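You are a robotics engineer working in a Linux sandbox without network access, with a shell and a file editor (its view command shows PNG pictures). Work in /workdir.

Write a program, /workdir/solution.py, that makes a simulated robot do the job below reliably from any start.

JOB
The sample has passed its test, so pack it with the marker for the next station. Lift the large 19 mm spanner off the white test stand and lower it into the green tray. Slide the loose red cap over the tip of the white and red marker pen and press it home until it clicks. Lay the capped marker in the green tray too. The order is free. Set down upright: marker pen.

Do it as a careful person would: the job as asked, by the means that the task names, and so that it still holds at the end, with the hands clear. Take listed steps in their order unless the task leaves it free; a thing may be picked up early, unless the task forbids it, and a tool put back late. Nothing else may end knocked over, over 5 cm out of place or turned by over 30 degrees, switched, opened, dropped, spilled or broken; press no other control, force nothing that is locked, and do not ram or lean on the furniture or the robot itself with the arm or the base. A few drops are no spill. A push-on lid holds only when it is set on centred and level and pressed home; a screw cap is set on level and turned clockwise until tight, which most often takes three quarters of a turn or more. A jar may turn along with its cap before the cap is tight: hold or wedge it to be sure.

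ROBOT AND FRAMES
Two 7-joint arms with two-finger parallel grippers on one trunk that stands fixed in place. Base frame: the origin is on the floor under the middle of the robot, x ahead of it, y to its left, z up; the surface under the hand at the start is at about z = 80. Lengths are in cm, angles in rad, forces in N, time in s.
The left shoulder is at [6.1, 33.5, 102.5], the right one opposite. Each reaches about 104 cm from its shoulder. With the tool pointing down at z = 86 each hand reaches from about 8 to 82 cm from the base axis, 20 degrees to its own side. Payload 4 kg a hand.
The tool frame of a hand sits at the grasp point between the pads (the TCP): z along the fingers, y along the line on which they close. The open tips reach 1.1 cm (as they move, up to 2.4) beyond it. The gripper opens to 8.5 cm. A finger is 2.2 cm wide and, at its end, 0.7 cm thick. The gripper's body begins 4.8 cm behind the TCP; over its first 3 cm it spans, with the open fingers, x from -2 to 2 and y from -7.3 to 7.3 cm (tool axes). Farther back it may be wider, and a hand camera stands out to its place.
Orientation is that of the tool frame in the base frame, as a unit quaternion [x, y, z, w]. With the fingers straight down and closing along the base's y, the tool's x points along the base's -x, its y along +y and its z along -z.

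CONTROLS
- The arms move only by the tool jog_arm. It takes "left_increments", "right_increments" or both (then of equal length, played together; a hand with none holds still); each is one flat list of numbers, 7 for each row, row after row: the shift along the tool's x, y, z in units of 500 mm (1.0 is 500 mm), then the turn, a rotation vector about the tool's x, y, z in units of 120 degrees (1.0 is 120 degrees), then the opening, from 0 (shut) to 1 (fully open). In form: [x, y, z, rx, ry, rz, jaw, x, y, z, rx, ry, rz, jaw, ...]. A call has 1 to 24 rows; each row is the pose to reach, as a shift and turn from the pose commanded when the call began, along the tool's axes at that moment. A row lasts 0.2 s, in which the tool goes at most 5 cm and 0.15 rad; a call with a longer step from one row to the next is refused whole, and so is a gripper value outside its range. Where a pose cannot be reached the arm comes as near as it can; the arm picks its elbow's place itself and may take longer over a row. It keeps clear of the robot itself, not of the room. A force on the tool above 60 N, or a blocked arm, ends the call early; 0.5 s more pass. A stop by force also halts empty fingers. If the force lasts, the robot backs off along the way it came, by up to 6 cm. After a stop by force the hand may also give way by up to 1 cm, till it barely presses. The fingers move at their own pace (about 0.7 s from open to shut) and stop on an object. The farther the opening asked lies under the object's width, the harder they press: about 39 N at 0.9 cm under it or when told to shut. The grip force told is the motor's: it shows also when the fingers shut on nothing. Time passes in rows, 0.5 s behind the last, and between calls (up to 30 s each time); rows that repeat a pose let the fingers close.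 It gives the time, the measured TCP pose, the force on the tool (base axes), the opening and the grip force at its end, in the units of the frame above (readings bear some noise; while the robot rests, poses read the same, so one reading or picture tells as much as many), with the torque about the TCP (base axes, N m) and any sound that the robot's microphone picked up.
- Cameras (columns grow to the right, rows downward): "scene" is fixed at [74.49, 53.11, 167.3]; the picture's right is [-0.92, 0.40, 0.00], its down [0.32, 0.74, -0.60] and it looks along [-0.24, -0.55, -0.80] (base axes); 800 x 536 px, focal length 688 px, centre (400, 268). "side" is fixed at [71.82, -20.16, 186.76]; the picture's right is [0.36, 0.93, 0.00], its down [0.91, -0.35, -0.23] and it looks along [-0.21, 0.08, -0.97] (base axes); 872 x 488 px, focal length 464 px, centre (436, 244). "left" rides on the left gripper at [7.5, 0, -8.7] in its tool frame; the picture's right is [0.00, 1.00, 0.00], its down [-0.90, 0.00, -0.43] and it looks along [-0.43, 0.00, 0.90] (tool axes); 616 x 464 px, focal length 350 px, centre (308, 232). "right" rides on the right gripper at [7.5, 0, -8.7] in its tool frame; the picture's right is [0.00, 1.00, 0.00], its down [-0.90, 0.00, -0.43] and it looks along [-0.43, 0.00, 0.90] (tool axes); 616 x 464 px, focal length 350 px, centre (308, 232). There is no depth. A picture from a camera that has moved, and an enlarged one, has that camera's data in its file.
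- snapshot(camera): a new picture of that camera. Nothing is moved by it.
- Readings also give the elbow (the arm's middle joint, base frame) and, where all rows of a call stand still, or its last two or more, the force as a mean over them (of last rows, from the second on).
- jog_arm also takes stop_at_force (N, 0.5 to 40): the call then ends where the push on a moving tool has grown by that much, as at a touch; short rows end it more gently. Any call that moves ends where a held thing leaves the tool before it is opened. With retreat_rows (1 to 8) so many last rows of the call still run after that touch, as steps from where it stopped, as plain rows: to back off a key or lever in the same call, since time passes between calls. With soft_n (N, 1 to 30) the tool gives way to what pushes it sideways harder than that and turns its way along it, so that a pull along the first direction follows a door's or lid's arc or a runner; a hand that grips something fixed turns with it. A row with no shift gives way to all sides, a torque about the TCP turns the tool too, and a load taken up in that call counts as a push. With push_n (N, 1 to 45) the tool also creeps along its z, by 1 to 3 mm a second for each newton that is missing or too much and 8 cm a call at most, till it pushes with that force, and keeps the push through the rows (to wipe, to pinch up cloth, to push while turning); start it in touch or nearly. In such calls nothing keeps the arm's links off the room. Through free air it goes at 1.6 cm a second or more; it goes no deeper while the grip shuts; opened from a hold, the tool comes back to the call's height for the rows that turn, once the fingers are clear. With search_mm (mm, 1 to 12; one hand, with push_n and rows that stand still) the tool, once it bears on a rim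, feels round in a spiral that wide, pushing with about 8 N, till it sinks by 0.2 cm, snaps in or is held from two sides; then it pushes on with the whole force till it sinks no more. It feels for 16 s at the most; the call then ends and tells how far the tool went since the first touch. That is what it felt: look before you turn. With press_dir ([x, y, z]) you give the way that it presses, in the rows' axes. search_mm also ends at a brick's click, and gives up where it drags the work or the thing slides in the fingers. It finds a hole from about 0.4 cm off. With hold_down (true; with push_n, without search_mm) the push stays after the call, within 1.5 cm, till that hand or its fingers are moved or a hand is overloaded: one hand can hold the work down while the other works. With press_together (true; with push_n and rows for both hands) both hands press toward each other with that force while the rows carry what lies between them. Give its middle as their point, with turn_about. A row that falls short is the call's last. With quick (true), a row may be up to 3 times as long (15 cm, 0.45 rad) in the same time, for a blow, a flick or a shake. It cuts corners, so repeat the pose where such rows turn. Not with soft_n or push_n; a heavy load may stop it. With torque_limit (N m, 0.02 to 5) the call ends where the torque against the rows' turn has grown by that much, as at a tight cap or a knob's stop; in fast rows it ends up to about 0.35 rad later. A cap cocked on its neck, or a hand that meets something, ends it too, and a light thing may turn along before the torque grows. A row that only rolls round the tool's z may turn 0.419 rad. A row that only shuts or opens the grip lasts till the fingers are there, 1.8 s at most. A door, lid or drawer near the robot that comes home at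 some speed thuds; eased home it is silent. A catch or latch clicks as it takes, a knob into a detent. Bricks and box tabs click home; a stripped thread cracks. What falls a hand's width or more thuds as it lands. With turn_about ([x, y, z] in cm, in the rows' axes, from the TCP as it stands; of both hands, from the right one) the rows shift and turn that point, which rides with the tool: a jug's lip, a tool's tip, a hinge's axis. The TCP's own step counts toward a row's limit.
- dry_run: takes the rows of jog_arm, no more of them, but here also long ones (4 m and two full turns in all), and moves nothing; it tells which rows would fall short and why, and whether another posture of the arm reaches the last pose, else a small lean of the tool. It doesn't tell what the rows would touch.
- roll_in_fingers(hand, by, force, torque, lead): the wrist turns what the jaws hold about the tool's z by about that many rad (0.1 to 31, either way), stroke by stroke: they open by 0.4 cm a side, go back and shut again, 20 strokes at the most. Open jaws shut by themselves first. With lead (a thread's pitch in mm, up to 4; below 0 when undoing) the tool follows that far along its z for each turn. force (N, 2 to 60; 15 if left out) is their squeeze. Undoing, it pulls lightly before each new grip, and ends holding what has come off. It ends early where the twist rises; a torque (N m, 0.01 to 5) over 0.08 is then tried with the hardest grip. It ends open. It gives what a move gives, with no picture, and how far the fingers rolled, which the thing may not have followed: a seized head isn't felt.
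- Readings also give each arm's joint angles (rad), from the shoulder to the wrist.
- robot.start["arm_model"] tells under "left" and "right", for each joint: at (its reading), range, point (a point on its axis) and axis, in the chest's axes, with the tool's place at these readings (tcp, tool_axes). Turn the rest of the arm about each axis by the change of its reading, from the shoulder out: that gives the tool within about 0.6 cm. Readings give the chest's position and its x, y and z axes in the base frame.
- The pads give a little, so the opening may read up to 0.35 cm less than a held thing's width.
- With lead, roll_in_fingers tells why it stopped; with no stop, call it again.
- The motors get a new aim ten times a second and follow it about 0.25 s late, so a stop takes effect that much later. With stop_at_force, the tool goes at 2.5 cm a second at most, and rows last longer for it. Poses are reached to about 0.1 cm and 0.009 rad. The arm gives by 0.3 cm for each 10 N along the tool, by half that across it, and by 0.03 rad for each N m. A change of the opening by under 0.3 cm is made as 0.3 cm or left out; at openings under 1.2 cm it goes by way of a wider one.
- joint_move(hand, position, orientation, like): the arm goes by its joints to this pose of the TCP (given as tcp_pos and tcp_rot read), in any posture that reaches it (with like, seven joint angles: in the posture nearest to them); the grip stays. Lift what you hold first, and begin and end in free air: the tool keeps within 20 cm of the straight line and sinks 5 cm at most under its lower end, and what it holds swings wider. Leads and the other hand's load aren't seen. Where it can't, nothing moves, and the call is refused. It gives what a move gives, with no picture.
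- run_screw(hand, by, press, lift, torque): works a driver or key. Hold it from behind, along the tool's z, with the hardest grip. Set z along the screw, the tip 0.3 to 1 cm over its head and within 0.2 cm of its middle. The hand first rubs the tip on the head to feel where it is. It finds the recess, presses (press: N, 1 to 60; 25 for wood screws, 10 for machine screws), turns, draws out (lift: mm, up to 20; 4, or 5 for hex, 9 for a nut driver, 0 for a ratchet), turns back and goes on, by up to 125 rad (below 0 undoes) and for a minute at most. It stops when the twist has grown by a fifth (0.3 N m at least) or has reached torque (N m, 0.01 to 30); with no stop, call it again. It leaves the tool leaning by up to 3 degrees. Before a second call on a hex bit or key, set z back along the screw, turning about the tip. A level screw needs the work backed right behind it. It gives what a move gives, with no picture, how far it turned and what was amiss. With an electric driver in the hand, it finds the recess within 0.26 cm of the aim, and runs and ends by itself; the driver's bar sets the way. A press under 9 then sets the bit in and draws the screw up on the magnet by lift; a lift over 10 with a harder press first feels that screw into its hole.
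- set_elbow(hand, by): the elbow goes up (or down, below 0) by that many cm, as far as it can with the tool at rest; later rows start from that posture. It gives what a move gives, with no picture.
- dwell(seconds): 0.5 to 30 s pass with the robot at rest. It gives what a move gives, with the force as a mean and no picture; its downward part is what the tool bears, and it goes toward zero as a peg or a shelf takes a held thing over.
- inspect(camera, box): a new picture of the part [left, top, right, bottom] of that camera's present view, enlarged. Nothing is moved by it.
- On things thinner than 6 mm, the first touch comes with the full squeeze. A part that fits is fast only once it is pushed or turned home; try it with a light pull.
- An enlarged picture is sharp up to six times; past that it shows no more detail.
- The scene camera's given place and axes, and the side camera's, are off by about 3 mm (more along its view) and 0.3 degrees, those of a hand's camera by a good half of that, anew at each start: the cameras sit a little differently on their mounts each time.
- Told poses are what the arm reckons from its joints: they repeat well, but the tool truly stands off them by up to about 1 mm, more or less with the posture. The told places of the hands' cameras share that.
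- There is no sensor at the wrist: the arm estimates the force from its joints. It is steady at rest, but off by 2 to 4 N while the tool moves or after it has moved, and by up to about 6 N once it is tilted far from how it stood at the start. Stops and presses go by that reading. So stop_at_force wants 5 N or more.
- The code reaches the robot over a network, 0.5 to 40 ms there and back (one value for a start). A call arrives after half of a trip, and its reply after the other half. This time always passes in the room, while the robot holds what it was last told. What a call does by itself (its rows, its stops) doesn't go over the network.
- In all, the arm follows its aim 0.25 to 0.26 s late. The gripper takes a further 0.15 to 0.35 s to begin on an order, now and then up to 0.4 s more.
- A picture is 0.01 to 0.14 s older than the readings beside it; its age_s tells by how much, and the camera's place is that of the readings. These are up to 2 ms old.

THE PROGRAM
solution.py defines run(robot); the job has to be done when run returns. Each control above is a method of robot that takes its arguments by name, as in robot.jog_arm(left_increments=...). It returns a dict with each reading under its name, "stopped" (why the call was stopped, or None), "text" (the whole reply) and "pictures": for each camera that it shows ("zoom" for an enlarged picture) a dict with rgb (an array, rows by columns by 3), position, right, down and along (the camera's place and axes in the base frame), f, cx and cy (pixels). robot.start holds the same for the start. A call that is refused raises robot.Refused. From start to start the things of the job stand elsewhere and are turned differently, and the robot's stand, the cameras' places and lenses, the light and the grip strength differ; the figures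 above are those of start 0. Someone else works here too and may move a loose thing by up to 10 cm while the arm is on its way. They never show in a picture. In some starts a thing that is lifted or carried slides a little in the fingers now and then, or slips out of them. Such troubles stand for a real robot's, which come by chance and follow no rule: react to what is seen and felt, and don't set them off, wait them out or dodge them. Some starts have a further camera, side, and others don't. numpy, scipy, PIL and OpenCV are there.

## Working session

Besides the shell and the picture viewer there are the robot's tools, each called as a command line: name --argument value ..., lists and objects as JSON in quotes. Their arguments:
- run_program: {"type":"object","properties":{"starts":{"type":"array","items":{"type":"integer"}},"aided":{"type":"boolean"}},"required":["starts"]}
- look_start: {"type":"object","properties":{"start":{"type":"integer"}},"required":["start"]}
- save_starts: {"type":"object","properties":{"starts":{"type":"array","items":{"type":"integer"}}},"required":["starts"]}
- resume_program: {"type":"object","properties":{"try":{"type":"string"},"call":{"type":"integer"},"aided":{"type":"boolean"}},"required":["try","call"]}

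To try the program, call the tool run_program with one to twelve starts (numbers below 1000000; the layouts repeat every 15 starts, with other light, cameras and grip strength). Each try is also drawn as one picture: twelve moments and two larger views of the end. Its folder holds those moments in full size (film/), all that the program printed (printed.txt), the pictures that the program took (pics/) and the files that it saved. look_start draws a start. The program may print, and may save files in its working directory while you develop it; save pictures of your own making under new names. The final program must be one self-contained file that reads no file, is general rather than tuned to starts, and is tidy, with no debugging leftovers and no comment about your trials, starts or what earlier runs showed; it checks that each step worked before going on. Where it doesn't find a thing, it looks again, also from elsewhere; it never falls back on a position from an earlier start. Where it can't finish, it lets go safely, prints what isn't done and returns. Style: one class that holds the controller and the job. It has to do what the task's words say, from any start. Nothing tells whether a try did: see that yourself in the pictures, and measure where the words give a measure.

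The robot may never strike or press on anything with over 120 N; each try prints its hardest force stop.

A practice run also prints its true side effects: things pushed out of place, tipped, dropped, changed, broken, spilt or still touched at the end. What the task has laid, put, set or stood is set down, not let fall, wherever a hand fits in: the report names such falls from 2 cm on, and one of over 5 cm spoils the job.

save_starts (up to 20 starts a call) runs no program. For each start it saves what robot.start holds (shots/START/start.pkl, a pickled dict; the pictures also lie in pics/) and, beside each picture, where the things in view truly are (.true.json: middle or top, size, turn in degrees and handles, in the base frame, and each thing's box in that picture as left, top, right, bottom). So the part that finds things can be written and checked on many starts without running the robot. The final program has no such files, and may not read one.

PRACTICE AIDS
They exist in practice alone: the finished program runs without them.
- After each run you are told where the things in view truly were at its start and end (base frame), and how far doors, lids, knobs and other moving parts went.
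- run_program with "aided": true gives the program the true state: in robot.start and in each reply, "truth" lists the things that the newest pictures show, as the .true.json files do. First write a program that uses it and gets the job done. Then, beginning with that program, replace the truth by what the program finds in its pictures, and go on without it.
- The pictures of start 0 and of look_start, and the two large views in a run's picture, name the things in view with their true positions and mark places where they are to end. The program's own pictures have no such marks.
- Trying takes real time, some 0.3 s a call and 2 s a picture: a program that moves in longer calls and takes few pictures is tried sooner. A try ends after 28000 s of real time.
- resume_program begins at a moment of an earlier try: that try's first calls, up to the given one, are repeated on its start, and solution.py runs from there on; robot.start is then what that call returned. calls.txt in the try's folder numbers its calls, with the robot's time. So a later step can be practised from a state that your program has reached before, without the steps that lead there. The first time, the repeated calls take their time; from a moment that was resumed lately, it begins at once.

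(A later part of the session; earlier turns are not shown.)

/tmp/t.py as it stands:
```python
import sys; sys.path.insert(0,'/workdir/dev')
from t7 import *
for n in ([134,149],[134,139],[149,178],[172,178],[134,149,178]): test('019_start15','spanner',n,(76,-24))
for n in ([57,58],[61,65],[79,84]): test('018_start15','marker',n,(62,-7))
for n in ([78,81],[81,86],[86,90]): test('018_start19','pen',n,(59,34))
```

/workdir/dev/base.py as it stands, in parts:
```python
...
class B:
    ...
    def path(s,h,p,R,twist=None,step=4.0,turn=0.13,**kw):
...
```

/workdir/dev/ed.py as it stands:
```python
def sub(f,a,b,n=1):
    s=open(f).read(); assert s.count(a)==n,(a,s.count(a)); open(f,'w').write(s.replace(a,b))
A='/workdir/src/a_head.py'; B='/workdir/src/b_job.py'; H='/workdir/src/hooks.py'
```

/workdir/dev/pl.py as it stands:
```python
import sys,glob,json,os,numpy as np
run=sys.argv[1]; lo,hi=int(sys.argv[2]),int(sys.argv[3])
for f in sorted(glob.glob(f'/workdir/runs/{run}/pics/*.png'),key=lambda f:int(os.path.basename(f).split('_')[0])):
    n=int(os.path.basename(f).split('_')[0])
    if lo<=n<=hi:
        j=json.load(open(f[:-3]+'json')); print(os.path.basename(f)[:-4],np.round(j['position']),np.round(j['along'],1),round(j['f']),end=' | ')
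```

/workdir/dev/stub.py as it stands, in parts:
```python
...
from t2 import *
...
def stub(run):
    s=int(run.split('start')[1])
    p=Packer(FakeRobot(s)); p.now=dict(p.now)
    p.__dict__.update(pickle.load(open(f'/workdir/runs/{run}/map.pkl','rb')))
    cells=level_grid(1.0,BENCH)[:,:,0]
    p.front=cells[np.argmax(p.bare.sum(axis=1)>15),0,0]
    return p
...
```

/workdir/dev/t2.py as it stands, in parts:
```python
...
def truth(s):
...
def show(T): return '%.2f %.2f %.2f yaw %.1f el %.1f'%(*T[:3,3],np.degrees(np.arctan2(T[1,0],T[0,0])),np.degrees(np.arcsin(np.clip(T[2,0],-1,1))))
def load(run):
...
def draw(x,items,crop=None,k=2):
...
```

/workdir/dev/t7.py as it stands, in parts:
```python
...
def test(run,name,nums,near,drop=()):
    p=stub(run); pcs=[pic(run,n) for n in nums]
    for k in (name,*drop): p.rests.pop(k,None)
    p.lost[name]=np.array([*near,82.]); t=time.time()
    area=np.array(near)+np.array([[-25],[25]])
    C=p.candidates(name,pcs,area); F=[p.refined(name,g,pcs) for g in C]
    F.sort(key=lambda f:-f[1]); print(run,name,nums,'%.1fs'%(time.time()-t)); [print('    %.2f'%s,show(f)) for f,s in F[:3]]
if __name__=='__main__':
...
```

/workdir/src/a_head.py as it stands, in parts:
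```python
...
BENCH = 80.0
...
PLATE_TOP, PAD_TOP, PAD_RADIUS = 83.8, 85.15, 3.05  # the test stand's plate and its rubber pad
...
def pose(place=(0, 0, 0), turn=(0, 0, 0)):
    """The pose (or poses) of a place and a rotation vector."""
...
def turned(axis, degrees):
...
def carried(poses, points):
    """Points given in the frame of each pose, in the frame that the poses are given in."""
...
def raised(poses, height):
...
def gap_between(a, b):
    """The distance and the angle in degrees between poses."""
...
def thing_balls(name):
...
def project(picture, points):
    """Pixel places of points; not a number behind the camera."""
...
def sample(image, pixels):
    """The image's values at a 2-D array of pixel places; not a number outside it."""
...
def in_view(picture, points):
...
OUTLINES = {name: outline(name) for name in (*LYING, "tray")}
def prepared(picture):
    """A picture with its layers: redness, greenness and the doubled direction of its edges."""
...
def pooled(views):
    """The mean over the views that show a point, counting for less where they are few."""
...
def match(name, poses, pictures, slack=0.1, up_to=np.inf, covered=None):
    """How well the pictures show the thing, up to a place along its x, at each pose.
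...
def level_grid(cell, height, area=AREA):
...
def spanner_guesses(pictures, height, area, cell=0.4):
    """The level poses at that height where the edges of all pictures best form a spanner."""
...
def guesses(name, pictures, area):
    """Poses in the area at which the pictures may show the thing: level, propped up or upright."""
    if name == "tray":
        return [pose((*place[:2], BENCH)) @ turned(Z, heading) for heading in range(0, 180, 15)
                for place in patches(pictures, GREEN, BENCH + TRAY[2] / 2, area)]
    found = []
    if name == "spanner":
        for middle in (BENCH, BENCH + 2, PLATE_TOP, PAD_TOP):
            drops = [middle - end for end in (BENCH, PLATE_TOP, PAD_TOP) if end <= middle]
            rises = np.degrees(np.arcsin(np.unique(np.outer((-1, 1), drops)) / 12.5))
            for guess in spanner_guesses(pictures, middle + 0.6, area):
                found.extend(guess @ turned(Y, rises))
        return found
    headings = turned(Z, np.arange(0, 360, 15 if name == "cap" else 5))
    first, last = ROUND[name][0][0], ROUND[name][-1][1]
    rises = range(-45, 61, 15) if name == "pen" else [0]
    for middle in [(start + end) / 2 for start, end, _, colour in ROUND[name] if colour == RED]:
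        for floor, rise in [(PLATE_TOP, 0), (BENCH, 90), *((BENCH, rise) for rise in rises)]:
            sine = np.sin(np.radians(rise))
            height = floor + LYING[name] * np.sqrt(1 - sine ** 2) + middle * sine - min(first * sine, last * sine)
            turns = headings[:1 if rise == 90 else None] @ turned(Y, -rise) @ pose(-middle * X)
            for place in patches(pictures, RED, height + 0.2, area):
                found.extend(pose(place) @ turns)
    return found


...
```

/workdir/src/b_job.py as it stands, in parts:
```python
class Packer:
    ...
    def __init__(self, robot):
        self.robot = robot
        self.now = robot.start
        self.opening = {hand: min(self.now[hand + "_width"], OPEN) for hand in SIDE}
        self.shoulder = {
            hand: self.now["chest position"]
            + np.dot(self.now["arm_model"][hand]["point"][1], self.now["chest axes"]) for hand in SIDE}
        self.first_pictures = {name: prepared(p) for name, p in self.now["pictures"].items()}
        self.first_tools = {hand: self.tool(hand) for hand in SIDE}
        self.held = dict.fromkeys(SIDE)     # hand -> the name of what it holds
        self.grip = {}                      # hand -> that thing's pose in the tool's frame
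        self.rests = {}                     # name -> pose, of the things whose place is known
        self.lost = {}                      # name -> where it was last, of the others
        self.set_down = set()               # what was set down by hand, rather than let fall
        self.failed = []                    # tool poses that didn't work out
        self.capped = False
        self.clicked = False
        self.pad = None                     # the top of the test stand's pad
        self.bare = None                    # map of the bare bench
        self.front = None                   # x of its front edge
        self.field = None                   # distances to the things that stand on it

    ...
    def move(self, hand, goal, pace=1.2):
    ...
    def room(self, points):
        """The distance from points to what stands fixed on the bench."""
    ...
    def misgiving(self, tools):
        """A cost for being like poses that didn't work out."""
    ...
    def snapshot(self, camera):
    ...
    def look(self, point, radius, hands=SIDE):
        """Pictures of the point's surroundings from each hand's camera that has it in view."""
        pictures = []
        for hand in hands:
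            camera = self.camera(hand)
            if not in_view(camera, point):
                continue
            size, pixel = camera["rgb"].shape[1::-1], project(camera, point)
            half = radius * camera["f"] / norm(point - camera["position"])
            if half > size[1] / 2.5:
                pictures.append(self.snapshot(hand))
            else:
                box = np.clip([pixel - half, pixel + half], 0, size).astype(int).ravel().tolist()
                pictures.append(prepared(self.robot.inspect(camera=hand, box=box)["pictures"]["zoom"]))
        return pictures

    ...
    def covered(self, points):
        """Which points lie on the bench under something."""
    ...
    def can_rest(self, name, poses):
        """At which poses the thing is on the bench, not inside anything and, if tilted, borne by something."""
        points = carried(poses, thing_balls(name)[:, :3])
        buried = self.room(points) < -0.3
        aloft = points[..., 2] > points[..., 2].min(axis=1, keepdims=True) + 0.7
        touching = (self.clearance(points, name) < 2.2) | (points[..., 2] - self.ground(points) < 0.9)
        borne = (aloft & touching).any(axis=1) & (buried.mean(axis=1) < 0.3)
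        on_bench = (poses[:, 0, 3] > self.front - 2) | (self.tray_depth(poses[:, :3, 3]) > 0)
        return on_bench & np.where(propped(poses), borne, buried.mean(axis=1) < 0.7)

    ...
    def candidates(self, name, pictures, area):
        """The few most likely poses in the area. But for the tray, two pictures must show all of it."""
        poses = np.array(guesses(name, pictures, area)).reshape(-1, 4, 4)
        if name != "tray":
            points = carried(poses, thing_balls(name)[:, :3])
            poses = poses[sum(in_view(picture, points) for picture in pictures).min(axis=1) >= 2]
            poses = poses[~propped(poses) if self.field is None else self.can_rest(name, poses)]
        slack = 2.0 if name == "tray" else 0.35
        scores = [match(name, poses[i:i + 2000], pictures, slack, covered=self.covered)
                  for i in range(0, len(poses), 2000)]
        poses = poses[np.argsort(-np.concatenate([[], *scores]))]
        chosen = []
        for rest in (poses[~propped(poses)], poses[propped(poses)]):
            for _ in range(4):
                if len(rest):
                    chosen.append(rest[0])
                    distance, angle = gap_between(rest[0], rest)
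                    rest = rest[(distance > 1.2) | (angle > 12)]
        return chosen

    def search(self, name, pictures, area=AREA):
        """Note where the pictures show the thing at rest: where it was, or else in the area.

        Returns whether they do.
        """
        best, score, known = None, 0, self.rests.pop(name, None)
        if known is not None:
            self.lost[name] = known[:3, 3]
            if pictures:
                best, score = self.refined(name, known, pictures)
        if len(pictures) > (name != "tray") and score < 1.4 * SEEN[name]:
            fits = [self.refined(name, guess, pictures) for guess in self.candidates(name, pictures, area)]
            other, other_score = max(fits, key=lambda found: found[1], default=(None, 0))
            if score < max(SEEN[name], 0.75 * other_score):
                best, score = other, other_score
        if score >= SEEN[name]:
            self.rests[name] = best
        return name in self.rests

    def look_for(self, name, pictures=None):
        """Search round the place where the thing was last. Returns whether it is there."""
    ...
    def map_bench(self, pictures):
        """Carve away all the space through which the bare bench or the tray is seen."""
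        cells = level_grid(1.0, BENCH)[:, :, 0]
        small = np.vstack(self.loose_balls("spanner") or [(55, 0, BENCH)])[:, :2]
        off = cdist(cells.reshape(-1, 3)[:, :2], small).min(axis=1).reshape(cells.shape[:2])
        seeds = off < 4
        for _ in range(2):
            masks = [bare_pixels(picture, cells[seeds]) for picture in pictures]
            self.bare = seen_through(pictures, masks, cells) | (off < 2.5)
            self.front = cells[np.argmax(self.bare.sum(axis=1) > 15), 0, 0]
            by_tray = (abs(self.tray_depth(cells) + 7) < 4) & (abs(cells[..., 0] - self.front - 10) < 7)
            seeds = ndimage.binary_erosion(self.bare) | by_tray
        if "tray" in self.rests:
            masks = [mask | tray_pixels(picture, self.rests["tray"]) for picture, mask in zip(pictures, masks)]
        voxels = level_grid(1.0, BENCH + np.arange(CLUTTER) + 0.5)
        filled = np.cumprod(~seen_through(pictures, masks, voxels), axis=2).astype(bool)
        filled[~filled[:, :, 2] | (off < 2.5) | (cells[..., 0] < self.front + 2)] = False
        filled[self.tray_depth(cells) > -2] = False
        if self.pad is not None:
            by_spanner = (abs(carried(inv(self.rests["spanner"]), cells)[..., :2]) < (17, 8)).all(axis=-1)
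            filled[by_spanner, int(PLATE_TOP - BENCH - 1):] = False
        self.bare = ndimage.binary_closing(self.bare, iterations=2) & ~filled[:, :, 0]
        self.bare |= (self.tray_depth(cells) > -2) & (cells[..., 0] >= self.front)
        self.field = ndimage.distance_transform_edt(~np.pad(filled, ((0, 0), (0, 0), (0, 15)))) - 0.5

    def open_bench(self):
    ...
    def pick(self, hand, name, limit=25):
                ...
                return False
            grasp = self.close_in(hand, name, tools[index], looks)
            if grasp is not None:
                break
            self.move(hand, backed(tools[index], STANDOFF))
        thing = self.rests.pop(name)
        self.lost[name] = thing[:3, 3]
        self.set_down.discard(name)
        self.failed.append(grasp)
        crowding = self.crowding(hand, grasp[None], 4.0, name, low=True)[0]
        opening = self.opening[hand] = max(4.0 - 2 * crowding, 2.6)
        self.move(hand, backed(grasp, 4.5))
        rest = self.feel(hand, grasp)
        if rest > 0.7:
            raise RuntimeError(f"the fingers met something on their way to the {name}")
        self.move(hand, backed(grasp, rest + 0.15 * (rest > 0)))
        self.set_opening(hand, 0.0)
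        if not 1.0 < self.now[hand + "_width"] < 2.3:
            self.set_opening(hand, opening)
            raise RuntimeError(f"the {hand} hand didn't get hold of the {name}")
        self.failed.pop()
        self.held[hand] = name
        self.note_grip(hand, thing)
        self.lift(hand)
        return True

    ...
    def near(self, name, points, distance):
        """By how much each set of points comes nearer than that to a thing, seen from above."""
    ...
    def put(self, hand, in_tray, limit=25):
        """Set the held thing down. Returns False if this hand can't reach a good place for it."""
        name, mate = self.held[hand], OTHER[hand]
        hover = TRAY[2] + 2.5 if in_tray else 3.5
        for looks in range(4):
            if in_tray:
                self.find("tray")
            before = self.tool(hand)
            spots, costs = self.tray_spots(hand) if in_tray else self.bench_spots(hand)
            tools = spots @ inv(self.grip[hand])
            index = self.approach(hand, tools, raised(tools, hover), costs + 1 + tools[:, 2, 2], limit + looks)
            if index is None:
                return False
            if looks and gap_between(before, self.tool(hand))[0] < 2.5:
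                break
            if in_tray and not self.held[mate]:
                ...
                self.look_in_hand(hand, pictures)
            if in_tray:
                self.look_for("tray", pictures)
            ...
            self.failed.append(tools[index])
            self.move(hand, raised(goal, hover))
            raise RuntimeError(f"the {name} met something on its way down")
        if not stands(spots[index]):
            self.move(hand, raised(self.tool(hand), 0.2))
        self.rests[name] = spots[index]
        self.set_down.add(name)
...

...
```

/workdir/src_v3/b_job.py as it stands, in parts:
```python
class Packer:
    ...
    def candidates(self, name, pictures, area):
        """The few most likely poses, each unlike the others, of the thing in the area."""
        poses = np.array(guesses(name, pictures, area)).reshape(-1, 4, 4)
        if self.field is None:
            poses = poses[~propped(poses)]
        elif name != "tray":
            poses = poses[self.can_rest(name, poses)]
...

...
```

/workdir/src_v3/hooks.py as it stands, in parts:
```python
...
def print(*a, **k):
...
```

```bash
cd /workdir/dev; python3 - <<'E'
from ed import *
sub(B,'''        self.field = ndimage.distance_transform_edt(~np.pad(filled, ((0, 0), (0, 0), (0, 15)))) - 0.5
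''','''        filled = np.pad(filled, ((0, 0), (0, 0), (0, 15)))
        self.field = ndimage.distance_transform_edt(~filled) - ndimage.distance_transform_edt(filled) + filled - 0.5
''')
sub(B,'''        buried = self.room(points) < -0.3
''','''        buried = self.room(points) < -0.3
        in_plate = (self.room(points * (1, 1, 0)) < -1.2) & (abs(points[..., 2] - PLATE_TOP + 1) < 0.8)
''')
sub(B,'''(buried.mean(axis=1) < 0.3)
''','''(buried.mean(axis=1) < 0.3) & (in_plate.sum(axis=1) < 2)
''')
s=open('stub.py').read()
if 'signed' not in s:
    s=s.replace("    cells=level_grid","    filled=p.field<0; p.field=ndimage.distance_transform_edt(~filled)-ndimage.distance_transform_edt(filled)+filled-.5 # signed\n    cells=level_grid")
    open('stub.py','w').write(s)
E
python3 /tmp/t.py
```

```text
019_start15 spanner [134, 149] 1.7s
    0.01 79.38 -11.30 80.50 yaw 179.8 el 0.0
019_start15 spanner [134, 139] 2.1s
    0.02 77.81 -12.05 80.50 yaw 178.1 el 0.0
019_start15 spanner [149, 178] 2.2s
    0.17 87.39 -13.85 84.30 yaw 10.4 el 0.0
    0.17 87.39 -13.85 84.30 yaw 10.4 el 0.0
    0.00 83.80 -13.80 80.50 yaw -174.0 el 0.0
019_start15 spanner [172, 178] 2.3s
    0.09 87.51 -13.99 84.30 yaw 10.7 el 0.0
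    0.00 85.40 -13.80 80.50 yaw -174.0 el 0.0
    0.00 83.40 -13.80 80.50 yaw -174.0 el 0.0
019_start15 spanner [134, 149, 178] 3.4s
    0.26 78.30 -27.43 85.65 yaw -79.6 el 0.0
    0.19 87.53 -13.75 84.30 yaw 10.4 el 0.0
    0.19 87.53 -13.75 84.30 yaw 10.4 el 0.0
018_start15 marker [57, 58] 0.9s
    0.19 70.53 -5.64 80.90 yaw 0.1 el 0.0
    0.12 68.95 -1.96 80.90 yaw 42.9 el 0.0
    0.09 67.61 -5.59 80.90 yaw 3.1 el 0.0
018_start15 marker [61, 65] 0.9s
    0.32 70.65 -5.66 80.90 yaw 0.3 el 0.0
    0.29 70.64 -5.53 80.90 yaw 3.0 el 0.0
    0.28 70.64 -5.87 80.90 yaw -3.0 el 0.0
018_start15 marker [79, 84] 0.9s
    0.31 70.65 -5.59 80.90 yaw 0.1 el 0.0
    0.28 70.64 -5.39 80.90 yaw 3.0 el 0.0
    0.27 70.64 -5.77 80.90 yaw -3.0 el 0.0
018_start19 pen [78, 81] 1.9s
    0.39 59.39 33.28 83.63 yaw 57.1 el 27.7
    0.39 59.39 33.28 83.63 yaw 57.1 el 27.7
    0.31 59.22 33.01 83.47 yaw 57.0 el 25.7
018_start19 pen [81, 86] 1.8s
    0.38 59.40 33.25 83.62 yaw 57.4 el 27.6
    0.38 59.41 33.25 83.62 yaw 57.4 el 27.6
    0.21 60.81 35.47 84.75 yaw 59.1 el 43.7
018_start19 pen [86, 90] 2.1s
    0.38 59.40 33.25 83.61 yaw 57.5 el 27.5
    0.38 59.41 33.26 83.61 yaw 57.5 el 27.5
    0.21 60.79 35.43 84.73 yaw 58.5 el 43.2
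```

```bash
cd /workdir/dev; python3 pl.py 019_start15 0 20; echo; cat > /tmp/t.py <<'E'
import sys; sys.path.insert(0,'/workdir/dev')
from stub import *
import os
def pad_place(pictures, near):
    grid = level_grid(0.5, PAD_TOP, near[:2] + np.array([[-14], [14]]))[:, :, 0]
    views = [sample(picture["rgb"].mean(axis=-1, dtype=np.float32), project(picture, grid)) for picture in pictures]
    dark = pooled([np.where(np.isnan(view), np.nan, view < 80) for view in views])
    return grid[np.unravel_index(ndimage.gaussian_filter(dark, 4).argmax(), dark.shape)], ndimage.gaussian_filter(dark, 4).max()
for run in sorted(glob.glob('/workdir/runs/01[6-9]_*')):
    r=os.path.basename(run); s=int(r.split('start')[1])
    fs=sorted(glob.glob(run+'/pics/*.png'))
    fs=[f for f in fs if int(os.path.basename(f)[:3])<=18 and ('left' in f or 'right' in f)]
    pcs=[prepared(PP.load(f)) for f in fs]
    t=np.array(truth(s)['spanner']['centre'])
    p,v=pad_place(pcs,t+(3,6,0))
    pts=thing_balls('spanner')[:,:3]; T=pose(t)@turned(Z,-82)
    print(r,len(pcs),np.round(p-t-(-.7,-.9,0),1)[:2],'%.2f'%v,'views',sum(in_view(x,carried(T,pts)) for x in pcs).min())
E
python3 /tmp/t.py
```

```text
000_scene [109.   7. 172.] [-0.6 -0.2 -0.8] 736 | 000_left [ 35.  16. 118.] [ 0.4 -0.  -0.9] 350 | 000_right [ 46. -36. 112.] [ 0.4 -0.  -0.9] 350 | 000_side [ 32. -23. 184.] [ 0.3  0.2 -0.9] 670 | 005_left [ 63.  12. 122.] [ 0.1  0.  -1. ] 350 | 008_left [ 60.  41. 120.] [ 0.  -0.2 -1. ] 350 | 013_right [ 63. -12. 122.] [ 0.1 -0.  -1. ] 350 | 017_right [ 60. -41. 120.] [ 0.   0.2 -1. ] 350 | 018_scene [109.   7. 172.] [-0.6 -0.2 -0.8] 736 | 019_side [ 32. -23. 184.] [ 0.3  0.2 -0.9] 670 | 
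016_start1 4 [-0.8 -0.1] 0.72 views 0
016_start10 6 [-0.8  0.4] 0.51 views 3
016_start11 6 [17.2 -7.1] 0.55 views 3
016_start13 6 [-0.8 -0.1] 0.53 views 2
016_start3 4 [-0.3  0.9] 0.61 views 0
016_start8 4 [-10.3  -5.1] 0.67 views 0
017_start16 6 [-0.8 -0.1] 0.54 views 1
017_start18 6 [-1.3 -0.1] 0.61 views 2
017_start20 6 [-0.8 -0.1] 0.61 views 4
017_start23 6 [17.2 10.9] 0.64 views 3
017_start27 6 [-1.3 -0.1] 0.51 views 3
017_start29 6 [-0.8 -0.1] 0.53 views 3
018_start15 5 [ 9.7 15.9] 0.76 views 2
018_start17 6 [-0.8 -0.1] 0.51 views 3
018_start19 6 [-0.8  0.4] 0.52 views 3
018_start21 6 [-0.8 -0.1] 0.65 views 2
018_start22 6 [-0.8 -0.1] 0.50 views 3
018_start24 6 [-1.8 -0.1] 0.50 views 2
019_start15 6 [-0.8 -0.1] 0.52 views 3
019_start31 6 [-0.8 -0.1] 0.62 views 1
019_start33 6 [-0.8  0.4] 0.62 views 2
019_start34 6 [-0.8 -0.1] 0.54 views 3
019_start35 6 [-0.8  0.4] 0.58 views 3
019_start37 6 [-0.8 -0.1] 0.58 views 3
```

```bash
cd /workdir/dev; python3 - <<'E'
from ed import *
sub(B,'''        """The few most likely poses in the area. But for the tray, two pictures must show all of it."""
''','''        """The few most likely poses, each unlike the others, of the thing in the area.

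        As heights are unknown, a small thing must be wholly in view, and mostly in two pictures.
        """
''')
sub(B,'''            points = carried(poses, thing_balls(name)[:, :3])
            poses = poses[sum(in_view(picture, points) for picture in pictures).min(axis=1) >= 2]
''','''            views = sum(in_view(picture, carried(poses, thing_balls(name)[:, :3])) for picture in pictures)
            poses = poses[(views > 0).all(axis=1) & ((views > 1).mean(axis=1) > 0.4)]
''')
sub(B,'''                        pictures.append(self.snapshot(hand))
                        if self.look_for(name, pictures):
                            return
''','''                        pictures.append(self.snapshot(hand))
                    if self.look_for(name, pictures):
                        return
''')
sub(B,'''            other, other_score = max(fits, key=lambda found: found[1], default=(None, 0))
''','''            other, other_score = max(fits, key=lambda found: found[1] / (8 + self.misgiving(found[0])),
                                     default=(None, 0))
''')
sub(B,'''        self.failed.append(grasp)
        crowding''','''        self.failed += [thing, grasp]
        crowding''')
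sub(B,'''        self.failed.pop()
''','''        del self.failed[-2:]
''')
sub(B,'''# tool poses that didn't work out''','''# poses, of tools and things, that didn't work out''')
E
grep -n "look_for" ../src/b_job.py; cd ..; for s in 34 31 35; do grep -v ' dry \|stop_at_force\|sight_joint' runs/019_start$s/log.txt | cut -c1-170 | awk '/INJECT/{f=1} f' | head -24; echo; done
```

```text
471:    def look_for(self, name, pictures=None):
490:                    if self.look_for(name, pictures):
505:        if not self.look_for("cap", pictures):
740:                self.look_for("tray", pictures)
754:            self.look_for(name)
914:            if name in self.rests and not self.look_for(name, pictures):
   INJECT drop pen (58.89 30.18 94.25 h85.2 e83.9)
>> Setback: the pen slipped out of the left hand.
#65 110s search pen (60.40 24.61 81.30 h-78.7 e0.0) [0.25, 0.5, 0.24, 0.5, 0.5, 0.41, 0.35] n1 true ([60.5, 24.6, 81.3], 12.0, 90, 65) cpu 1.2
#68 116s search pen (60.45 24.90 81.30 h-78.9 e0.0) [0.28] n1 true ([60.5, 24.6, 81.3], 12.0, 90, 68) cpu 0.1
#70 118s search pen (60.49 24.93 81.30 h-79.0 e0.0) [0.19] n1 true ([60.5, 24.6, 81.3], 12.0, 90, 70) cpu 0.2
#70 118s close_in left pen tool (61.82 19.56 83.25 h-81.1 e-14.9) z [-0.18  0.23 -0.96] in thing [5.53 0.27 1.95] crowd 1.48 cpu 0.4
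>> Setback: the fingers met something on their way to the pen.
#76 127s search pen (60.37 24.88 81.30 h-83.3 e0.0) [0.42, 0.33, 0.22, 0.43, 0.42, 0.4, 0.34] n1 true ([60.5, 24.8, 81.3], 7.0, 90, 76) cpu 1.1
#79 132s search pen (60.60 25.10 81.30 h-82.4 e0.0) [0.44] n1 true ([60.5, 24.8, 81.3], 7.0, 90, 79) cpu 0.1
#81 134s search pen (60.59 25.17 81.30 h-82.3 e0.0) [0.36] n1 true ([60.5, 24.8, 81.3], 7.0, 90, 81) cpu 0.2
#81 134s close_in left pen tool (59.97 22.65 83.44 h-78.2 e-9.1) z [ 0.37  0.23 -0.9 ] in thing [ 2.41 -0.95  2.14] crowd 1.87 cpu 0.4
#86 141s pick left pen True grip (-1.99 0.00 2.71 h-0.0 e-10.2) w 1.75 cpu 2.1
#93 154s look_in_hand left True grip (-1.62 0.00 2.63 h0.0 e-9.5) at (59.31 34.65 95.09 h68.1 e89.0) [0.41, 0.41, 0.41] true ([59.3, 34.7, 95.0], 98.0, 1, 93) cpu 0.6
#93 154s search tray (51.94 25.00 80.00 h89.9 e0.0) [0.2] n2 true ([53.3, 25.0, 83.0], 91.0, 0, 93) cpu 0.3
#102 169s search pen (58.18 35.09 86.30 h89.9 e90.0) [0.51] n2 true ([58.2, 35.0, 86.3], 99.0, 0, 102) cpu 0.2
#102 169s put left tray=True True spanner(78.40 -23.05 85.65 h-81.9 e0.0) tray(51.94 25.00 80.00 h89.9 e0.0) pen(58.18 35.09 86.30 h89.9 e90.0) cpu 1.8
#104 173s pick left spanner False  cpu 0.4
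#109 183s search spanner (78.13 -22.83 85.65 h-82.5 e0.0) [0.25] n1 true ([78.2, -22.9, 85.6], -82.0, 0, 109) cpu 0.1
#111 185s search spanner (78.08 -22.81 85.65 h-82.9 e0.0) [0.2] n1 true ([78.2, -22.9, 85.6], -82.0, 0, 111) cpu 0.1
#111 185s close_in right spanner tool (77.21 -18.65 86.90 h94.3 e-9.6) z [ 0.29 -0.14 -0.95] in thing [-4.23 -0.36  1.25] crowd 0.00 cpu 0.3
#116 192s pick right spanner True grip (-3.88 0.00 2.01 h180.0 e9.8) w 1.63 cpu 0.9
#116 192s put right tray=True False tray(51.94 25.00 80.00 h89.9 e0.0) pen(58.18 35.09 86.30 h89.9 e90.0) cpu 0.1
#120 199s look_in_hand right True grip (-3.95 0.00 1.66 h180.0 e11.8) at (53.83 -9.03 84.28 h-89.3 e-1.9) [0.35, 0.36, 0.36] true ([54.0, -9.2, 83.6], -89.0, 9, 120) cpu 
#128 210s put right tray=False True tray(51.94 25.00 80.00 h89.9 e0.0) pen(58.18 35.09 86.30 h89.9 e90.0) spanner(54.00 -9.00 80.50 h-90.0 e0.0) cpu 2.7

   INJECT drop pen (60.61 54.25 94.97 h-25.2 e89.9)
>> Setback: the pen slipped out of the left hand.
#65 115s search pen (60.57 54.58 86.30 h0.0 e90.0) [0.1, 0.09, 0.1, 0.33, 0.21, 0.31, 0.17] n1 true ([60.7, 54.3, 86.3], -75.0, 0, 65) cpu 1.1
#68 121s search pen (60.77 54.59 86.30 h0.0 e90.0) [0.35] n1 true ([60.7, 54.3, 86.3], -75.0, 0, 68) cpu 0.1
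#70 123s search pen (60.74 54.58 86.30 h0.0 e90.0) [0.39] n1 true ([60.7, 54.3, 86.3], -75.0, 0, 70) cpu 0.2
#70 123s close_in left pen tool (60.81 54.30 93.36 h-75.0 e-15.0) z [-0.07  0.25 -0.97] in thing [ 7.06 -0.27 -0.07] crowd 0.00 cpu 0.4
#75 130s pick left pen True grip (1.56 0.00 6.94 h-180.0 e-75.2) w 2.0 cpu 2.0
#82 138s look_in_hand left True grip (1.47 0.00 7.39 h-180.0 e-73.9) at (60.55 54.45 94.36 h110.6 e88.7) [0.31, 0.32, 0.32] true ([60.6, 54.0, 94.8], -71.0, 0, 82) cpu 0.
#82 138s search tray (69.21 46.49 80.00 h-10.2 e0.0) [0.25] n2 true ([69.2, 46.3, 83.0], -10.0, 0, 82) cpu 0.3
#91 153s search pen (60.74 54.17 86.30 h109.8 e90.0) [0.39] n2 true ([60.7, 53.9, 86.3], -71.0, 0, 91) cpu 0.2
#91 153s put left tray=True True spanner(83.40 -17.74 85.65 h-81.9 e0.0) tray(69.21 46.49 80.00 h-10.2 e0.0) pen(60.74 54.17 86.30 h109.8 e90.0) cpu 1.6
#94 159s pick left spanner False  cpu 0.4
#99 168s search spanner (82.94 -17.90 85.65 h-82.1 e0.0) [0.33] n1 true ([83.2, -17.9, 85.6], -82.0, 0, 99) cpu 0.1
#101 170s search spanner (82.96 -17.99 85.65 h-82.3 e0.0) [0.32] n1 true ([83.2, -17.9, 85.6], -82.0, 0, 101) cpu 0.1
#101 170s close_in right spanner tool (81.84 -13.98 86.93 h95.7 e-4.6) z [ 0.41 -0.03 -0.91] in thing [-4.12 -0.57  1.28] crowd 0.00 cpu 0.3
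#106 177s pick right spanner True grip (-3.96 0.00 1.78 h-180.0 e4.8) w 1.68 cpu 0.9
#106 177s put right tray=True False tray(69.21 46.49 80.00 h-10.2 e0.0) pen(60.74 54.17 86.30 h109.8 e90.0) cpu 0.1
#111 184s look_in_hand right True grip (-3.94 0.00 2.09 h180.0 e6.2) at (58.12 -1.03 83.78 h-89.7 e-1.1) [0.36, 0.36, 0.36] true ([58.1, -1.0, 83.9], -90.0, 0, 111) cpu 0
#119 196s put right tray=False True tray(69.21 46.49 80.00 h-10.2 e0.0) pen(60.74 54.17 86.30 h109.8 e90.0) spanner(58.00 -1.00 80.50 h-90.0 e0.0) cpu 2.7
#124 205s search spanner (58.18 -0.56 80.50 h-91.5 e0.0) [0.32] n1 true ([58.0, -0.9, 80.5], -91.0, 0, 124) cpu 0.1
#126 207s search spanner (58.17 -0.71 80.50 h-91.0 e0.0) [0.24] n1 true ([58.0, -0.9, 80.5], -91.0, 0, 126) cpu 0.1
#126 207s close_in left spanner tool (58.17 -0.71 82.45 h-91.0 e0.0) z [-0.  0. -1.] in thing [0.   0.   1.95] crowd 0.00 cpu 0.3
#131 214s pick left spanner True grip (0.02 0.00 1.98 h0.0 e0.1) w 1.55 cpu 0.9
#139 231s look_in_hand left True grip (0.31 0.00 1.50 h0.0 e0.3) at (69.35 46.50 89.97 h21.6 e0.0) [0.18, 0.22, 0.14] true ([69.3, 46.5, 89.5], 22.0, 0, 139) cpu 0.4

   INJECT drop spanner (65.57 -5.03 91.07 h-162.3 e-15.7)
>> Setback: the spanner slipped out of the right hand.
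#141 201s search spanner (64.94 -3.76 80.50 h-152.5 e0.0) [0.11, 0.12, 0.11, 0.25, 0.24, 0.12, 0.14] n2 true ([65.0, -4.8, 86.0], -158.0, 27, 141) cpu 2.8
#146 212s search spanner (65.50 -4.98 80.50 h-159.5 e0.0) [0.09, 0.09, 0.14, 0.09, 0.11, 0.09, 0.09] n1 true ([65.0, -4.8, 86.0], -158.0, 27, 146) cpu 2.3
#146 212s close_in left spanner None cpu 2.3
#150 217s search spanner (65.50 -4.67 80.50 h-158.0 e0.0) [0.22] n1 true ([65.0, -4.8, 86.0], -158.0, 27, 150) cpu 0.1
#152 219s search spanner NOT SEEN [0.14] n1 true ([65.0, -4.8, 86.0], -158.0, 27, 152) cpu 0.1
#152 219s close_in left spanner None cpu 0.3
#159 228s search spanner (65.26 -4.01 80.50 h-154.8 e0.0) [0.24, 0.24, 0.12, 0.12, 0.17, 0.23, 0.16] n2 true ([65.0, -4.8, 86.0], -158.0, 27, 159) cpu 2.8
#164 238s search spanner (65.58 -4.84 80.50 h-158.5 e0.0) [0.1, 0.19, 0.11, 0.08, 0.1, 0.09, 0.09] n1 true ([65.0, -4.8, 86.0], -158.0, 27, 164) cpu 2.8
#166 243s search spanner (65.40 -4.29 80.50 h-156.1 e0.0) [0.15] n1 true ([65.0, -4.8, 86.0], -158.0, 27, 166) cpu 0.1
#166 243s close_in left spanner tool (64.15 -4.84 82.60 h23.9 e10.0) z [ 0.16  0.07 -0.98] in thing [ 1.37 -0.    2.1 ] crowd 0.28 cpu 3.0
#172 254s pick left spanner True grip (0.95 0.00 2.27 h180.0 e-10.1) w 1.23 cpu 10.2
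#178 264s look_in_hand left True grip (1.54 0.00 -0.20 h-180.0 e-3.3) at (61.18 18.13 91.89 h-120.9 e-6.7) [0.11, 0.11, 0.13] true ([60.9, 17.4, 94.8], -121.0, 27, 178) c
#178 264s search tray (60.91 17.81 80.00 h90.7 e0.0) [0.23] n2 true ([60.7, 17.7, 83.0], 91.0, 0, 178) cpu 0.2
#188 278s search spanner (61.89 17.93 80.90 h-124.5 e0.0) [0.29] n2 true ([61.6, 17.6, 80.9], -125.0, 0, 188) cpu 0.2
#188 278s put left tray=True True pen(54.65 26.92 86.30 h-163.8 e90.0) tray(60.91 17.81 80.00 h90.7 e0.0) spanner(61.89 17.93 80.90 h-124.5 e0.0) cpu 2.8
#193 286s search tray (60.83 17.46 80.00 h90.9 e0.0) [0.28] n1 true ([60.7, 17.7, 83.0], 91.0, 0, 188) cpu 0.1
#193 286s search pen (54.56 26.74 86.30 h-163.8 e90.0) [0.31] n1 true ([54.5, 27.0, 86.3], 7.0, 0, 193) cpu 0.1
#193 286s search spanner (61.73 17.43 80.90 h-124.4 e0.0) [0.36] n1 true ([61.6, 17.6, 80.9], -125.0, 0, 193) cpu 0.1
>> Done.
>> calls 195 pictures 54 time 289.0
```

```bash
cd /workdir/dev; python3 pl.py 019_start35 160 215; echo; python3 pl.py 019_start34 95 125
```

```text
163_zoom [ 60.  41. 120.] [ 0.  -0.2 -1. ] 694 | 164_zoom [ 71.  -8. 119.] [-0.1  0.1 -1. ] 441 | 170_left [ 67.  -3. 104.] [-0.2 -0.1 -1. ] 350 | 174_left [ 67.  -4. 104.] [-0.3 -0.1 -1. ] 350 | 177_left [69. -4. 97.] [-0.3 -0.1 -1. ] 350 | 183_zoom [ 60.  41. 120.] [ 0.  -0.2 -1. ] 691 | 184_zoom [ 62. -10. 119.] [ 0.1  0.2 -1. ] 441 | 190_left [ 67.  -3. 104.] [-0.2 -0.1 -1. ] 350 | 193_left [69. -4. 97.] [-0.3 -0.1 -1. ] 350 | 205_left [ 63.  22. 101.] [-0.1 -0.2 -1. ] 350 | 206_right [ 61.  -7. 105.] [-0.   0.8 -0.6] 350 | 
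097_left [57. 12. 94.] [ 0.3  0.6 -0.7] 350 | 110_left [ 60.  25. 106.] [-0.   0.8 -0.6] 350 | 111_right [ 53.   5. 132.] [-0.   0.4 -0.9] 350 | 121_left [58. 13. 99.] [ 0.   0.8 -0.6] 350 | 122_zoom [ 53.   5. 132.] [-0.   0.4 -0.9] 634 | 
```

```bash
cd /workdir/dev; cat > /tmp/t.py <<'E'
import sys; sys.path.insert(0,'/workdir/dev')
from t7 import *
for n in ([164,184],[163,164,184],[164,170,184]): test('019_start35','spanner',n,(65,-5))
run='019_start35'; p=stub(run); p.rests.pop('spanner')
T=pose((65.0,-4.8,86.0))@turned(Z,-158)@turned(Y,27)
for T in (T,T@turned(Y,-54)):
  pts=carried(T,thing_balls('spanner')[:,:3])
  pcs=[pic(run,n) for n in (164,184,170)]
  print(show(T),p.can_rest('spanner',T[None]),match('spanner',T[None],pcs,.3)); print(np.round(p.room(pts),1)); print(np.round(pts[:,2],1))
ims=[draw(pic('019_start34',n),[('tray',pose((51.94,25,80))@turned(Z,89.9))],k=1) for n in (110,111)]
ims2=[cv2.resize(draw(pic(run,n),[('spanner',T)],k=1),(616,464)) for n in (184,170)]
from PIL import Image
Image.fromarray(np.vstack([np.hstack(ims),np.hstack(ims2)])).save('/workdir/dev/m.png')
E
python3 /tmp/t.py
```

```text
019_start35 spanner [164, 184] 3.0s
    0.32 65.17 -3.91 80.50 yaw -154.3 el 0.0
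    0.32 65.16 -3.91 80.50 yaw -154.2 el 0.0
    0.28 65.63 -3.78 81.43 yaw -153.0 el 4.2
019_start35 spanner [163, 164, 184] 3.5s
    0.27 65.16 -3.92 80.50 yaw -154.2 el 0.0
    0.27 65.16 -3.92 80.50 yaw -154.2 el 0.0
    0.27 65.16 -3.92 80.50 yaw -154.3 el 0.0
019_start35 spanner [164, 170, 184] 3.6s
    0.28 65.18 -3.90 80.50 yaw -154.3 el 0.0
    0.28 65.15 -3.91 80.50 yaw -154.3 el 0.0
    0.28 65.15 -3.91 80.50 yaw -154.3 el 0.0
65.00 -4.80 86.00 yaw -158.0 el -27.0 [ True] [0.31856045]
[-0.3  0.2  1.5  2.9  4.2  5.6  6.9  8.2  9.3 10.3 14.5 13.8 13.2 12.8
 12.5  0.2  1.   2.   3.3  4.7  6.1  7.4  8.8 10.1 11.1 15.6 15.3 14.8
 14.3 13.6 -0.2  0.2  0.6  0.8  0.8  0.6  0.2 -0.2 -0.4 -0.4 13.9 13.8
 14.1 14.6]
[90.1 89.4 88.6 87.9 87.1 86.4 85.6 84.9 84.1 83.4 80.7 81.  81.4 81.7
 81.9 90.1 89.4 88.6 87.9 87.1 86.4 85.6 84.9 84.1 83.4 80.7 81.  81.4
 81.7 81.9 90.8 91.2 91.6 91.8 91.8 91.6 91.2 90.8 90.6 90.6 81.2 81.4
 81.4 81.2]
65.00 -4.80 86.00 yaw -158.0 el 27.0 [ True] [0.0566222]
[-0.9  0.1  1.5  2.9  4.2  5.6  7.   8.4  9.8 11.2 16.3 15.7 15.1 14.5
 14.1 -0.   0.6  1.9  3.3  4.7  6.1  7.4  8.8 10.2 11.6 16.7 16.2 15.7
 15.1 14.5 -2.1 -2.8 -3.2 -3.2 -2.9 -2.2 -1.4 -0.8 -0.7 -1.3 15.4 15.2
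 15.3 15.7]
[81.9 82.6 83.4 84.1 84.9 85.6 86.4 87.1 87.9 88.6 91.3 91.  90.6 90.3
 90.1 81.9 82.6 83.4 84.1 84.9 85.6 86.4 87.1 87.9 88.6 91.3 91.  90.6
 90.3 90.1 81.2 80.8 80.4 80.2 80.2 80.4 80.8 81.2 81.4 81.4 90.8 90.6
 90.6 90.8]
```

View /workdir/dev/m.png

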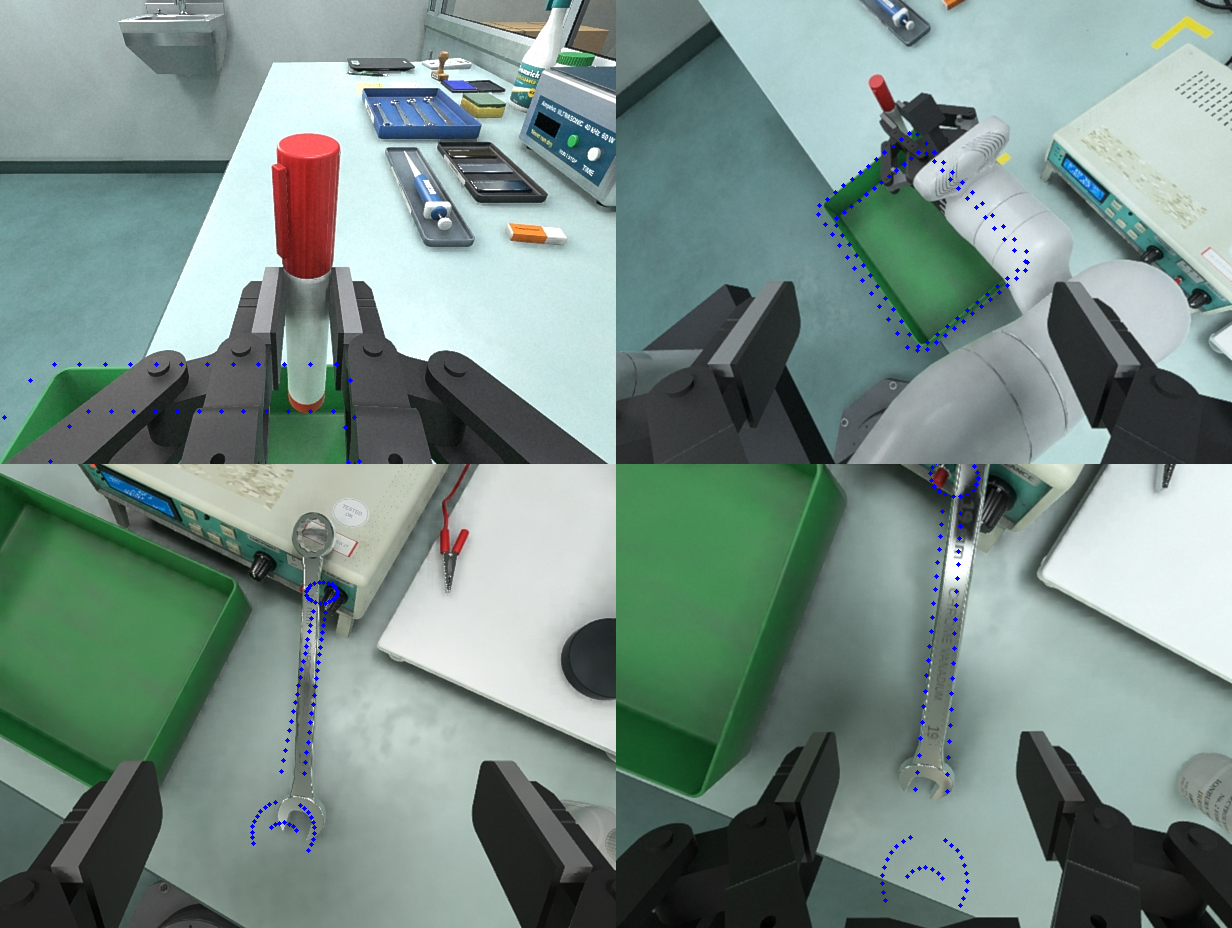

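```bash
cd /workdir/dev; python3 - <<'E'
from ed import *
s=open(A).read()
a=s.index('        for middle in (BENCH, BENCH + 2'); b=s.index('        return found\n    headings')
s=s[:a]+'''        leans = [pose(end * X) @ turned(Z, heading) @ turned(Y, np.sign(end) * rise) @ pose(-end * X)
                 for end, heading, rise in product((-12, 11.5), range(-6, 7, 3), range(6, 49, 6))]
        for floor in (BENCH, BENCH + 2, PLATE_TOP, PAD_TOP):
            for guess in spanner_guesses(pictures, floor + 0.6, area):
                found.extend(guess @ [np.eye(4), *leans])
'''+s[b:]
open(A,'w').write(s)
sub(B,'''            if in_tray:
                self.look_for("tray", pictures)
''','''            tray = self.rests.get("tray")
            if in_tray and self.look_for("tray", pictures):
                # Half hidden by the arm, it shows whether it has moved rather than exactly where it is.
                distance, angle = gap_between(tray, self.rests.pop("tray"))
                if distance < 2 and angle < 5:
                    self.rests["tray"] = tray
''')
sub(B,'''            self.move(hand, raised(goal, hover))
''','''            self.move(hand, raised(goal, hover))
            if in_tray:
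                self.rests.pop("tray", None)
''')
sub(B,'''            other, other_score = max(fits, key=lambda found: found[1] / (8 + self.misgiving(found[0])),
                                     default=(None, 0))
''','''            other, other_score = max(fits, key=likelihood, default=(None, 0))
''')
sub(B,'''        best, score, known = None, 0, self.rests.pop(name, None)
''','''        def likelihood(found):
            unseen = self.covered(carried(found[0], OUTLINES[name][0])).mean()
            return found[1] * (1.5 - unseen) / (8 + self.misgiving(found[0]))

        best, score, known = None, 0, self.rests.pop(name, None)
''')
E
cd ..; for r in 018_start17 018_start21 018_start22 018_start24 017_start20 017_start27; do echo $r; grep -v ' dry \|stop_at_force\|sight_joint' runs/$r/log.txt | cut -c1-170 | awk '/spanner slipped/{f=1} f' | grep 'search spanner' | head -3; done
```

```text
018_start17
#96 165s search spanner (55.97 -4.03 80.50 h-27.5 e0.0) [0.32, 0.15, 0.14, 0.15] n2 true ([56.0, -3.8, 80.5], -28.0, 0, 96) cpu 2.8
#101 176s search spanner (55.60 -3.86 80.50 h-27.9 e0.0) [0.11, 0.17, 0.11, 0.04] n1 true ([56.0, -3.8, 80.5], -28.0, 0, 101) cpu 2.5
#103 180s search spanner (55.85 -3.97 80.50 h-27.3 e0.0) [0.22] n1 true ([56.0, -3.8, 80.5], -28.0, 0, 103) cpu 0.2
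018_start21
#120 199s search spanner (62.17 4.65 82.56 h-38.7 e7.0) [0.21, 0.17, 0.21, 0.13] n2 true ([62.2, 5.0, 84.6], -37.0, 17, 120) cpu 2.5
#123 204s search spanner (62.17 4.83 84.49 h-38.0 e14.4) [0.31] n1 true ([62.2, 5.0, 84.6], -37.0, 17, 123) cpu 0.2
#127 207s search spanner (62.17 4.94 85.54 h-37.4 e18.2) [0.32] n1 true ([62.2, 5.0, 84.6], -37.0, 17, 127) cpu 0.2
018_start22
018_start24
#149 236s search spanner (51.78 -9.06 80.50 h-88.6 e0.0) [0.24, 0.24, 0.24, 0.07] n1 true ([51.9, -9.1, 80.5], -89.0, 0, 149) cpu 1.8
#154 246s search spanner (51.69 -9.05 80.50 h-88.9 e0.0) [0.32] n1 true ([51.9, -9.1, 80.5], -89.0, 0, 154) cpu 0.1
#156 248s search spanner (51.66 -9.18 80.50 h-88.7 e0.0) [0.25] n1 true ([51.9, -9.1, 80.5], -89.0, 0, 156) cpu 0.2
017_start20
#119 205s search spanner (69.02 -13.82 80.50 h-92.7 e0.0) [0.32, 0.32, 0.22, 0.22] n1 true ([69.1, -14.0, 80.5], -93.0, 0, 119) cpu 2.0
#124 215s search spanner (69.18 -13.75 80.50 h-93.1 e0.0) [0.23, 0.22, 0.22, 0.15] n1 true ([69.1, -14.0, 80.5], -93.0, 0, 124) cpu 2.1
#126 219s search spanner (69.13 -13.19 80.50 h-93.0 e0.0) [0.22, 0.22, 0.11, 0.07] n1 true ([69.1, -14.0, 80.5], -93.0, 0, 126) cpu 2.3
017_start27
#93 162s search spanner (79.52 -24.02 85.65 h-90.9 e0.0) [0.27, 0.22, 0.07, 0.22] n1 true ([79.7, -24.0, 85.6], -90.0, 0, 93) cpu 2.3
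#98 171s search spanner (79.64 -24.05 85.65 h-90.7 e0.0) [0.26, 0.26, 0.22, 0.11] n1 true ([79.7, -24.0, 85.6], -90.0, 0, 98) cpu 2.3
#100 176s search spanner (79.71 -24.08 85.65 h-90.7 e0.0) [0.26, 0.26, 0.17, 0.17] n1 true ([79.7, -24.0, 85.6], -90.0, 0, 100) cpu 2.2
```

```bash
cd /workdir/dev; python3 pl.py 018_start21 130 152; echo;  python3 pl.py 018_start17 105 122; echo; python3 pl.py 017_start20 130 150; echo;  python3 pl.py 017_start27 100 120
```

```text
140_zoom [ 69.   5. 120.] [-0.2 -0.  -1. ] 443 | 141_zoom [ 60. -41. 120.] [ 0.   0.2 -1. ] 694 | 145_left [ 68.   4. 104.] [-0.3  0.1 -0.9] 350 | 149_left [ 64.   4. 107.] [-0.2  0.1 -1. ] 350 | 151_left [ 65.   3. 101.] [-0.1  0.1 -1. ] 350 | 
113_zoom [ 60.  41. 120.] [ 0.  -0.2 -1. ] 697 | 114_zoom [ 56.   1. 120.] [ 0.  -0.2 -1. ] 441 | 120_left [ 62.  -7. 103.] [-0.4  0.2 -0.9] 350 | 
131_right [73. -9. 98.] [ 0.3 -0.5 -0.8] 350 | 142_zoom [ 69.  -8. 119.] [-0.1 -0.2 -1. ] 441 | 148_left [ 62. -19. 103.] [ 0.3  0.3 -0.9] 350 | 150_left [ 64. -19.  96.] [ 0.3  0.3 -0.9] 350 | 
100_right [ 73. -10.  98.] [ 0.3 -0.5 -0.8] 350 | 111_zoom [ 72. -15. 119.] [ 0.1 -0.2 -1. ] 440 | 117_right [ 74.  -6. 104.] [ 0.2 -0.7 -0.7] 350 | 120_right [76. -8. 97.] [ 0.2 -0.6 -0.7] 350 | 
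```

```bash
cd /workdir/dev; python3 - <<'E'
from ed import *
sub('t7.py',"F.sort(key=lambda f:-f[1])","F.sort(key=lambda f:-f[1]*(1.5-p.covered(carried(f[0],OUTLINES[name][0])).mean()))")
sub('t7.py',"for f,s in F[:3]]","for i,(f,s) in enumerate(F) if i==0 or all(gap_between(f,g)[0]>.5 for g,_ in F[:i]) and s>.12]")
E
cat > /tmp/t.py <<'E'
import sys; sys.path.insert(0,'/workdir/dev')
from t7 import *
for n in ([164,184],[163,164,184],[164,170,184]): test('019_start35','spanner',n,(65,-5))
for n in ([140,141],[140,145],[140,141,149]): test('018_start21','spanner',n,(62,5))
for n in ([113,114],[114,120]): test('018_start17','spanner',n,(56,-4))
for n in ([142,148],): test('017_start20','spanner',n,(69,-14))
for n in ([111,117],): test('017_start27','spanner',n,(79,-24))
for n in ([134,149,178],): test('019_start15','spanner',n,(76,-24))
E
python3 /tmp/t.py
```

```text
019_start35 spanner [164, 184] 2.8s
    0.28 65.08 -4.80 85.80 yaw -157.8 el -27.0
    0.27 64.97 -4.67 85.04 yaw -157.1 el -22.9
    0.32 65.17 -3.91 80.50 yaw -154.3 el 0.0
    0.28 65.63 -3.78 81.43 yaw -153.0 el 4.2
    0.14 71.64 16.58 80.90 yaw 79.7 el 0.0
019_start35 spanner [163, 164, 184] 3.0s
    0.29 65.10 -4.81 85.87 yaw -157.9 el -27.5
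    0.27 65.16 -3.92 80.50 yaw -154.2 el 0.0
    0.24 65.64 -3.79 81.53 yaw -153.0 el 4.6
019_start35 spanner [164, 170, 184] 3.7s
    0.28 65.14 -4.83 86.02 yaw -158.0 el -28.3
    0.28 65.18 -3.90 80.50 yaw -154.3 el 0.0
    0.24 65.61 -3.78 81.20 yaw -153.2 el 3.1
018_start21 spanner [140, 141] 2.9s
    0.23 62.13 5.03 84.80 yaw -37.5 el 17.7
    0.17 62.08 4.53 80.90 yaw -39.3 el 0.0
018_start21 spanner [140, 145] 2.9s
    0.27 62.07 4.92 84.07 yaw -37.9 el 14.3
    0.22 62.06 4.23 80.90 yaw -40.0 el 0.0
    0.13 52.91 1.91 80.90 yaw 169.1 el 0.0
018_start21 spanner [140, 141, 149] 3.5s
    0.27 62.14 5.01 84.84 yaw -37.8 el 17.9
    0.17 62.08 4.67 80.90 yaw -38.8 el 0.0
018_start17 spanner [113, 114] 2.5s
    0.32 55.97 -4.03 80.50 yaw -27.5 el 0.0
    0.14 44.65 -10.06 80.50 yaw -95.5 el 0.0
018_start17 spanner [114, 120] 3.2s
    0.30 55.97 -3.96 80.50 yaw -27.6 el 0.0
    0.15 56.45 -4.01 82.28 yaw -28.5 el -8.8
017_start20 spanner [142, 148] 3.2s
    0.31 69.04 -13.81 80.50 yaw -92.7 el 0.0
    0.22 70.97 -13.69 80.50 yaw -82.9 el 0.0
017_start27 spanner [111, 117] 2.8s
    0.32 79.60 -24.03 85.65 yaw -90.6 el 0.0
    0.22 79.95 -24.68 84.30 yaw -91.4 el 0.0
    0.12 69.07 -7.72 84.30 yaw 155.6 el 0.0
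019_start15 spanner [134, 149, 178] 3.8s
    0.26 78.30 -27.43 85.65 yaw -79.6 el 0.0
    0.19 87.53 -13.75 84.30 yaw 10.4 el 0.0
    0.17 78.37 -27.42 84.30 yaw -79.9 el 0.0
```

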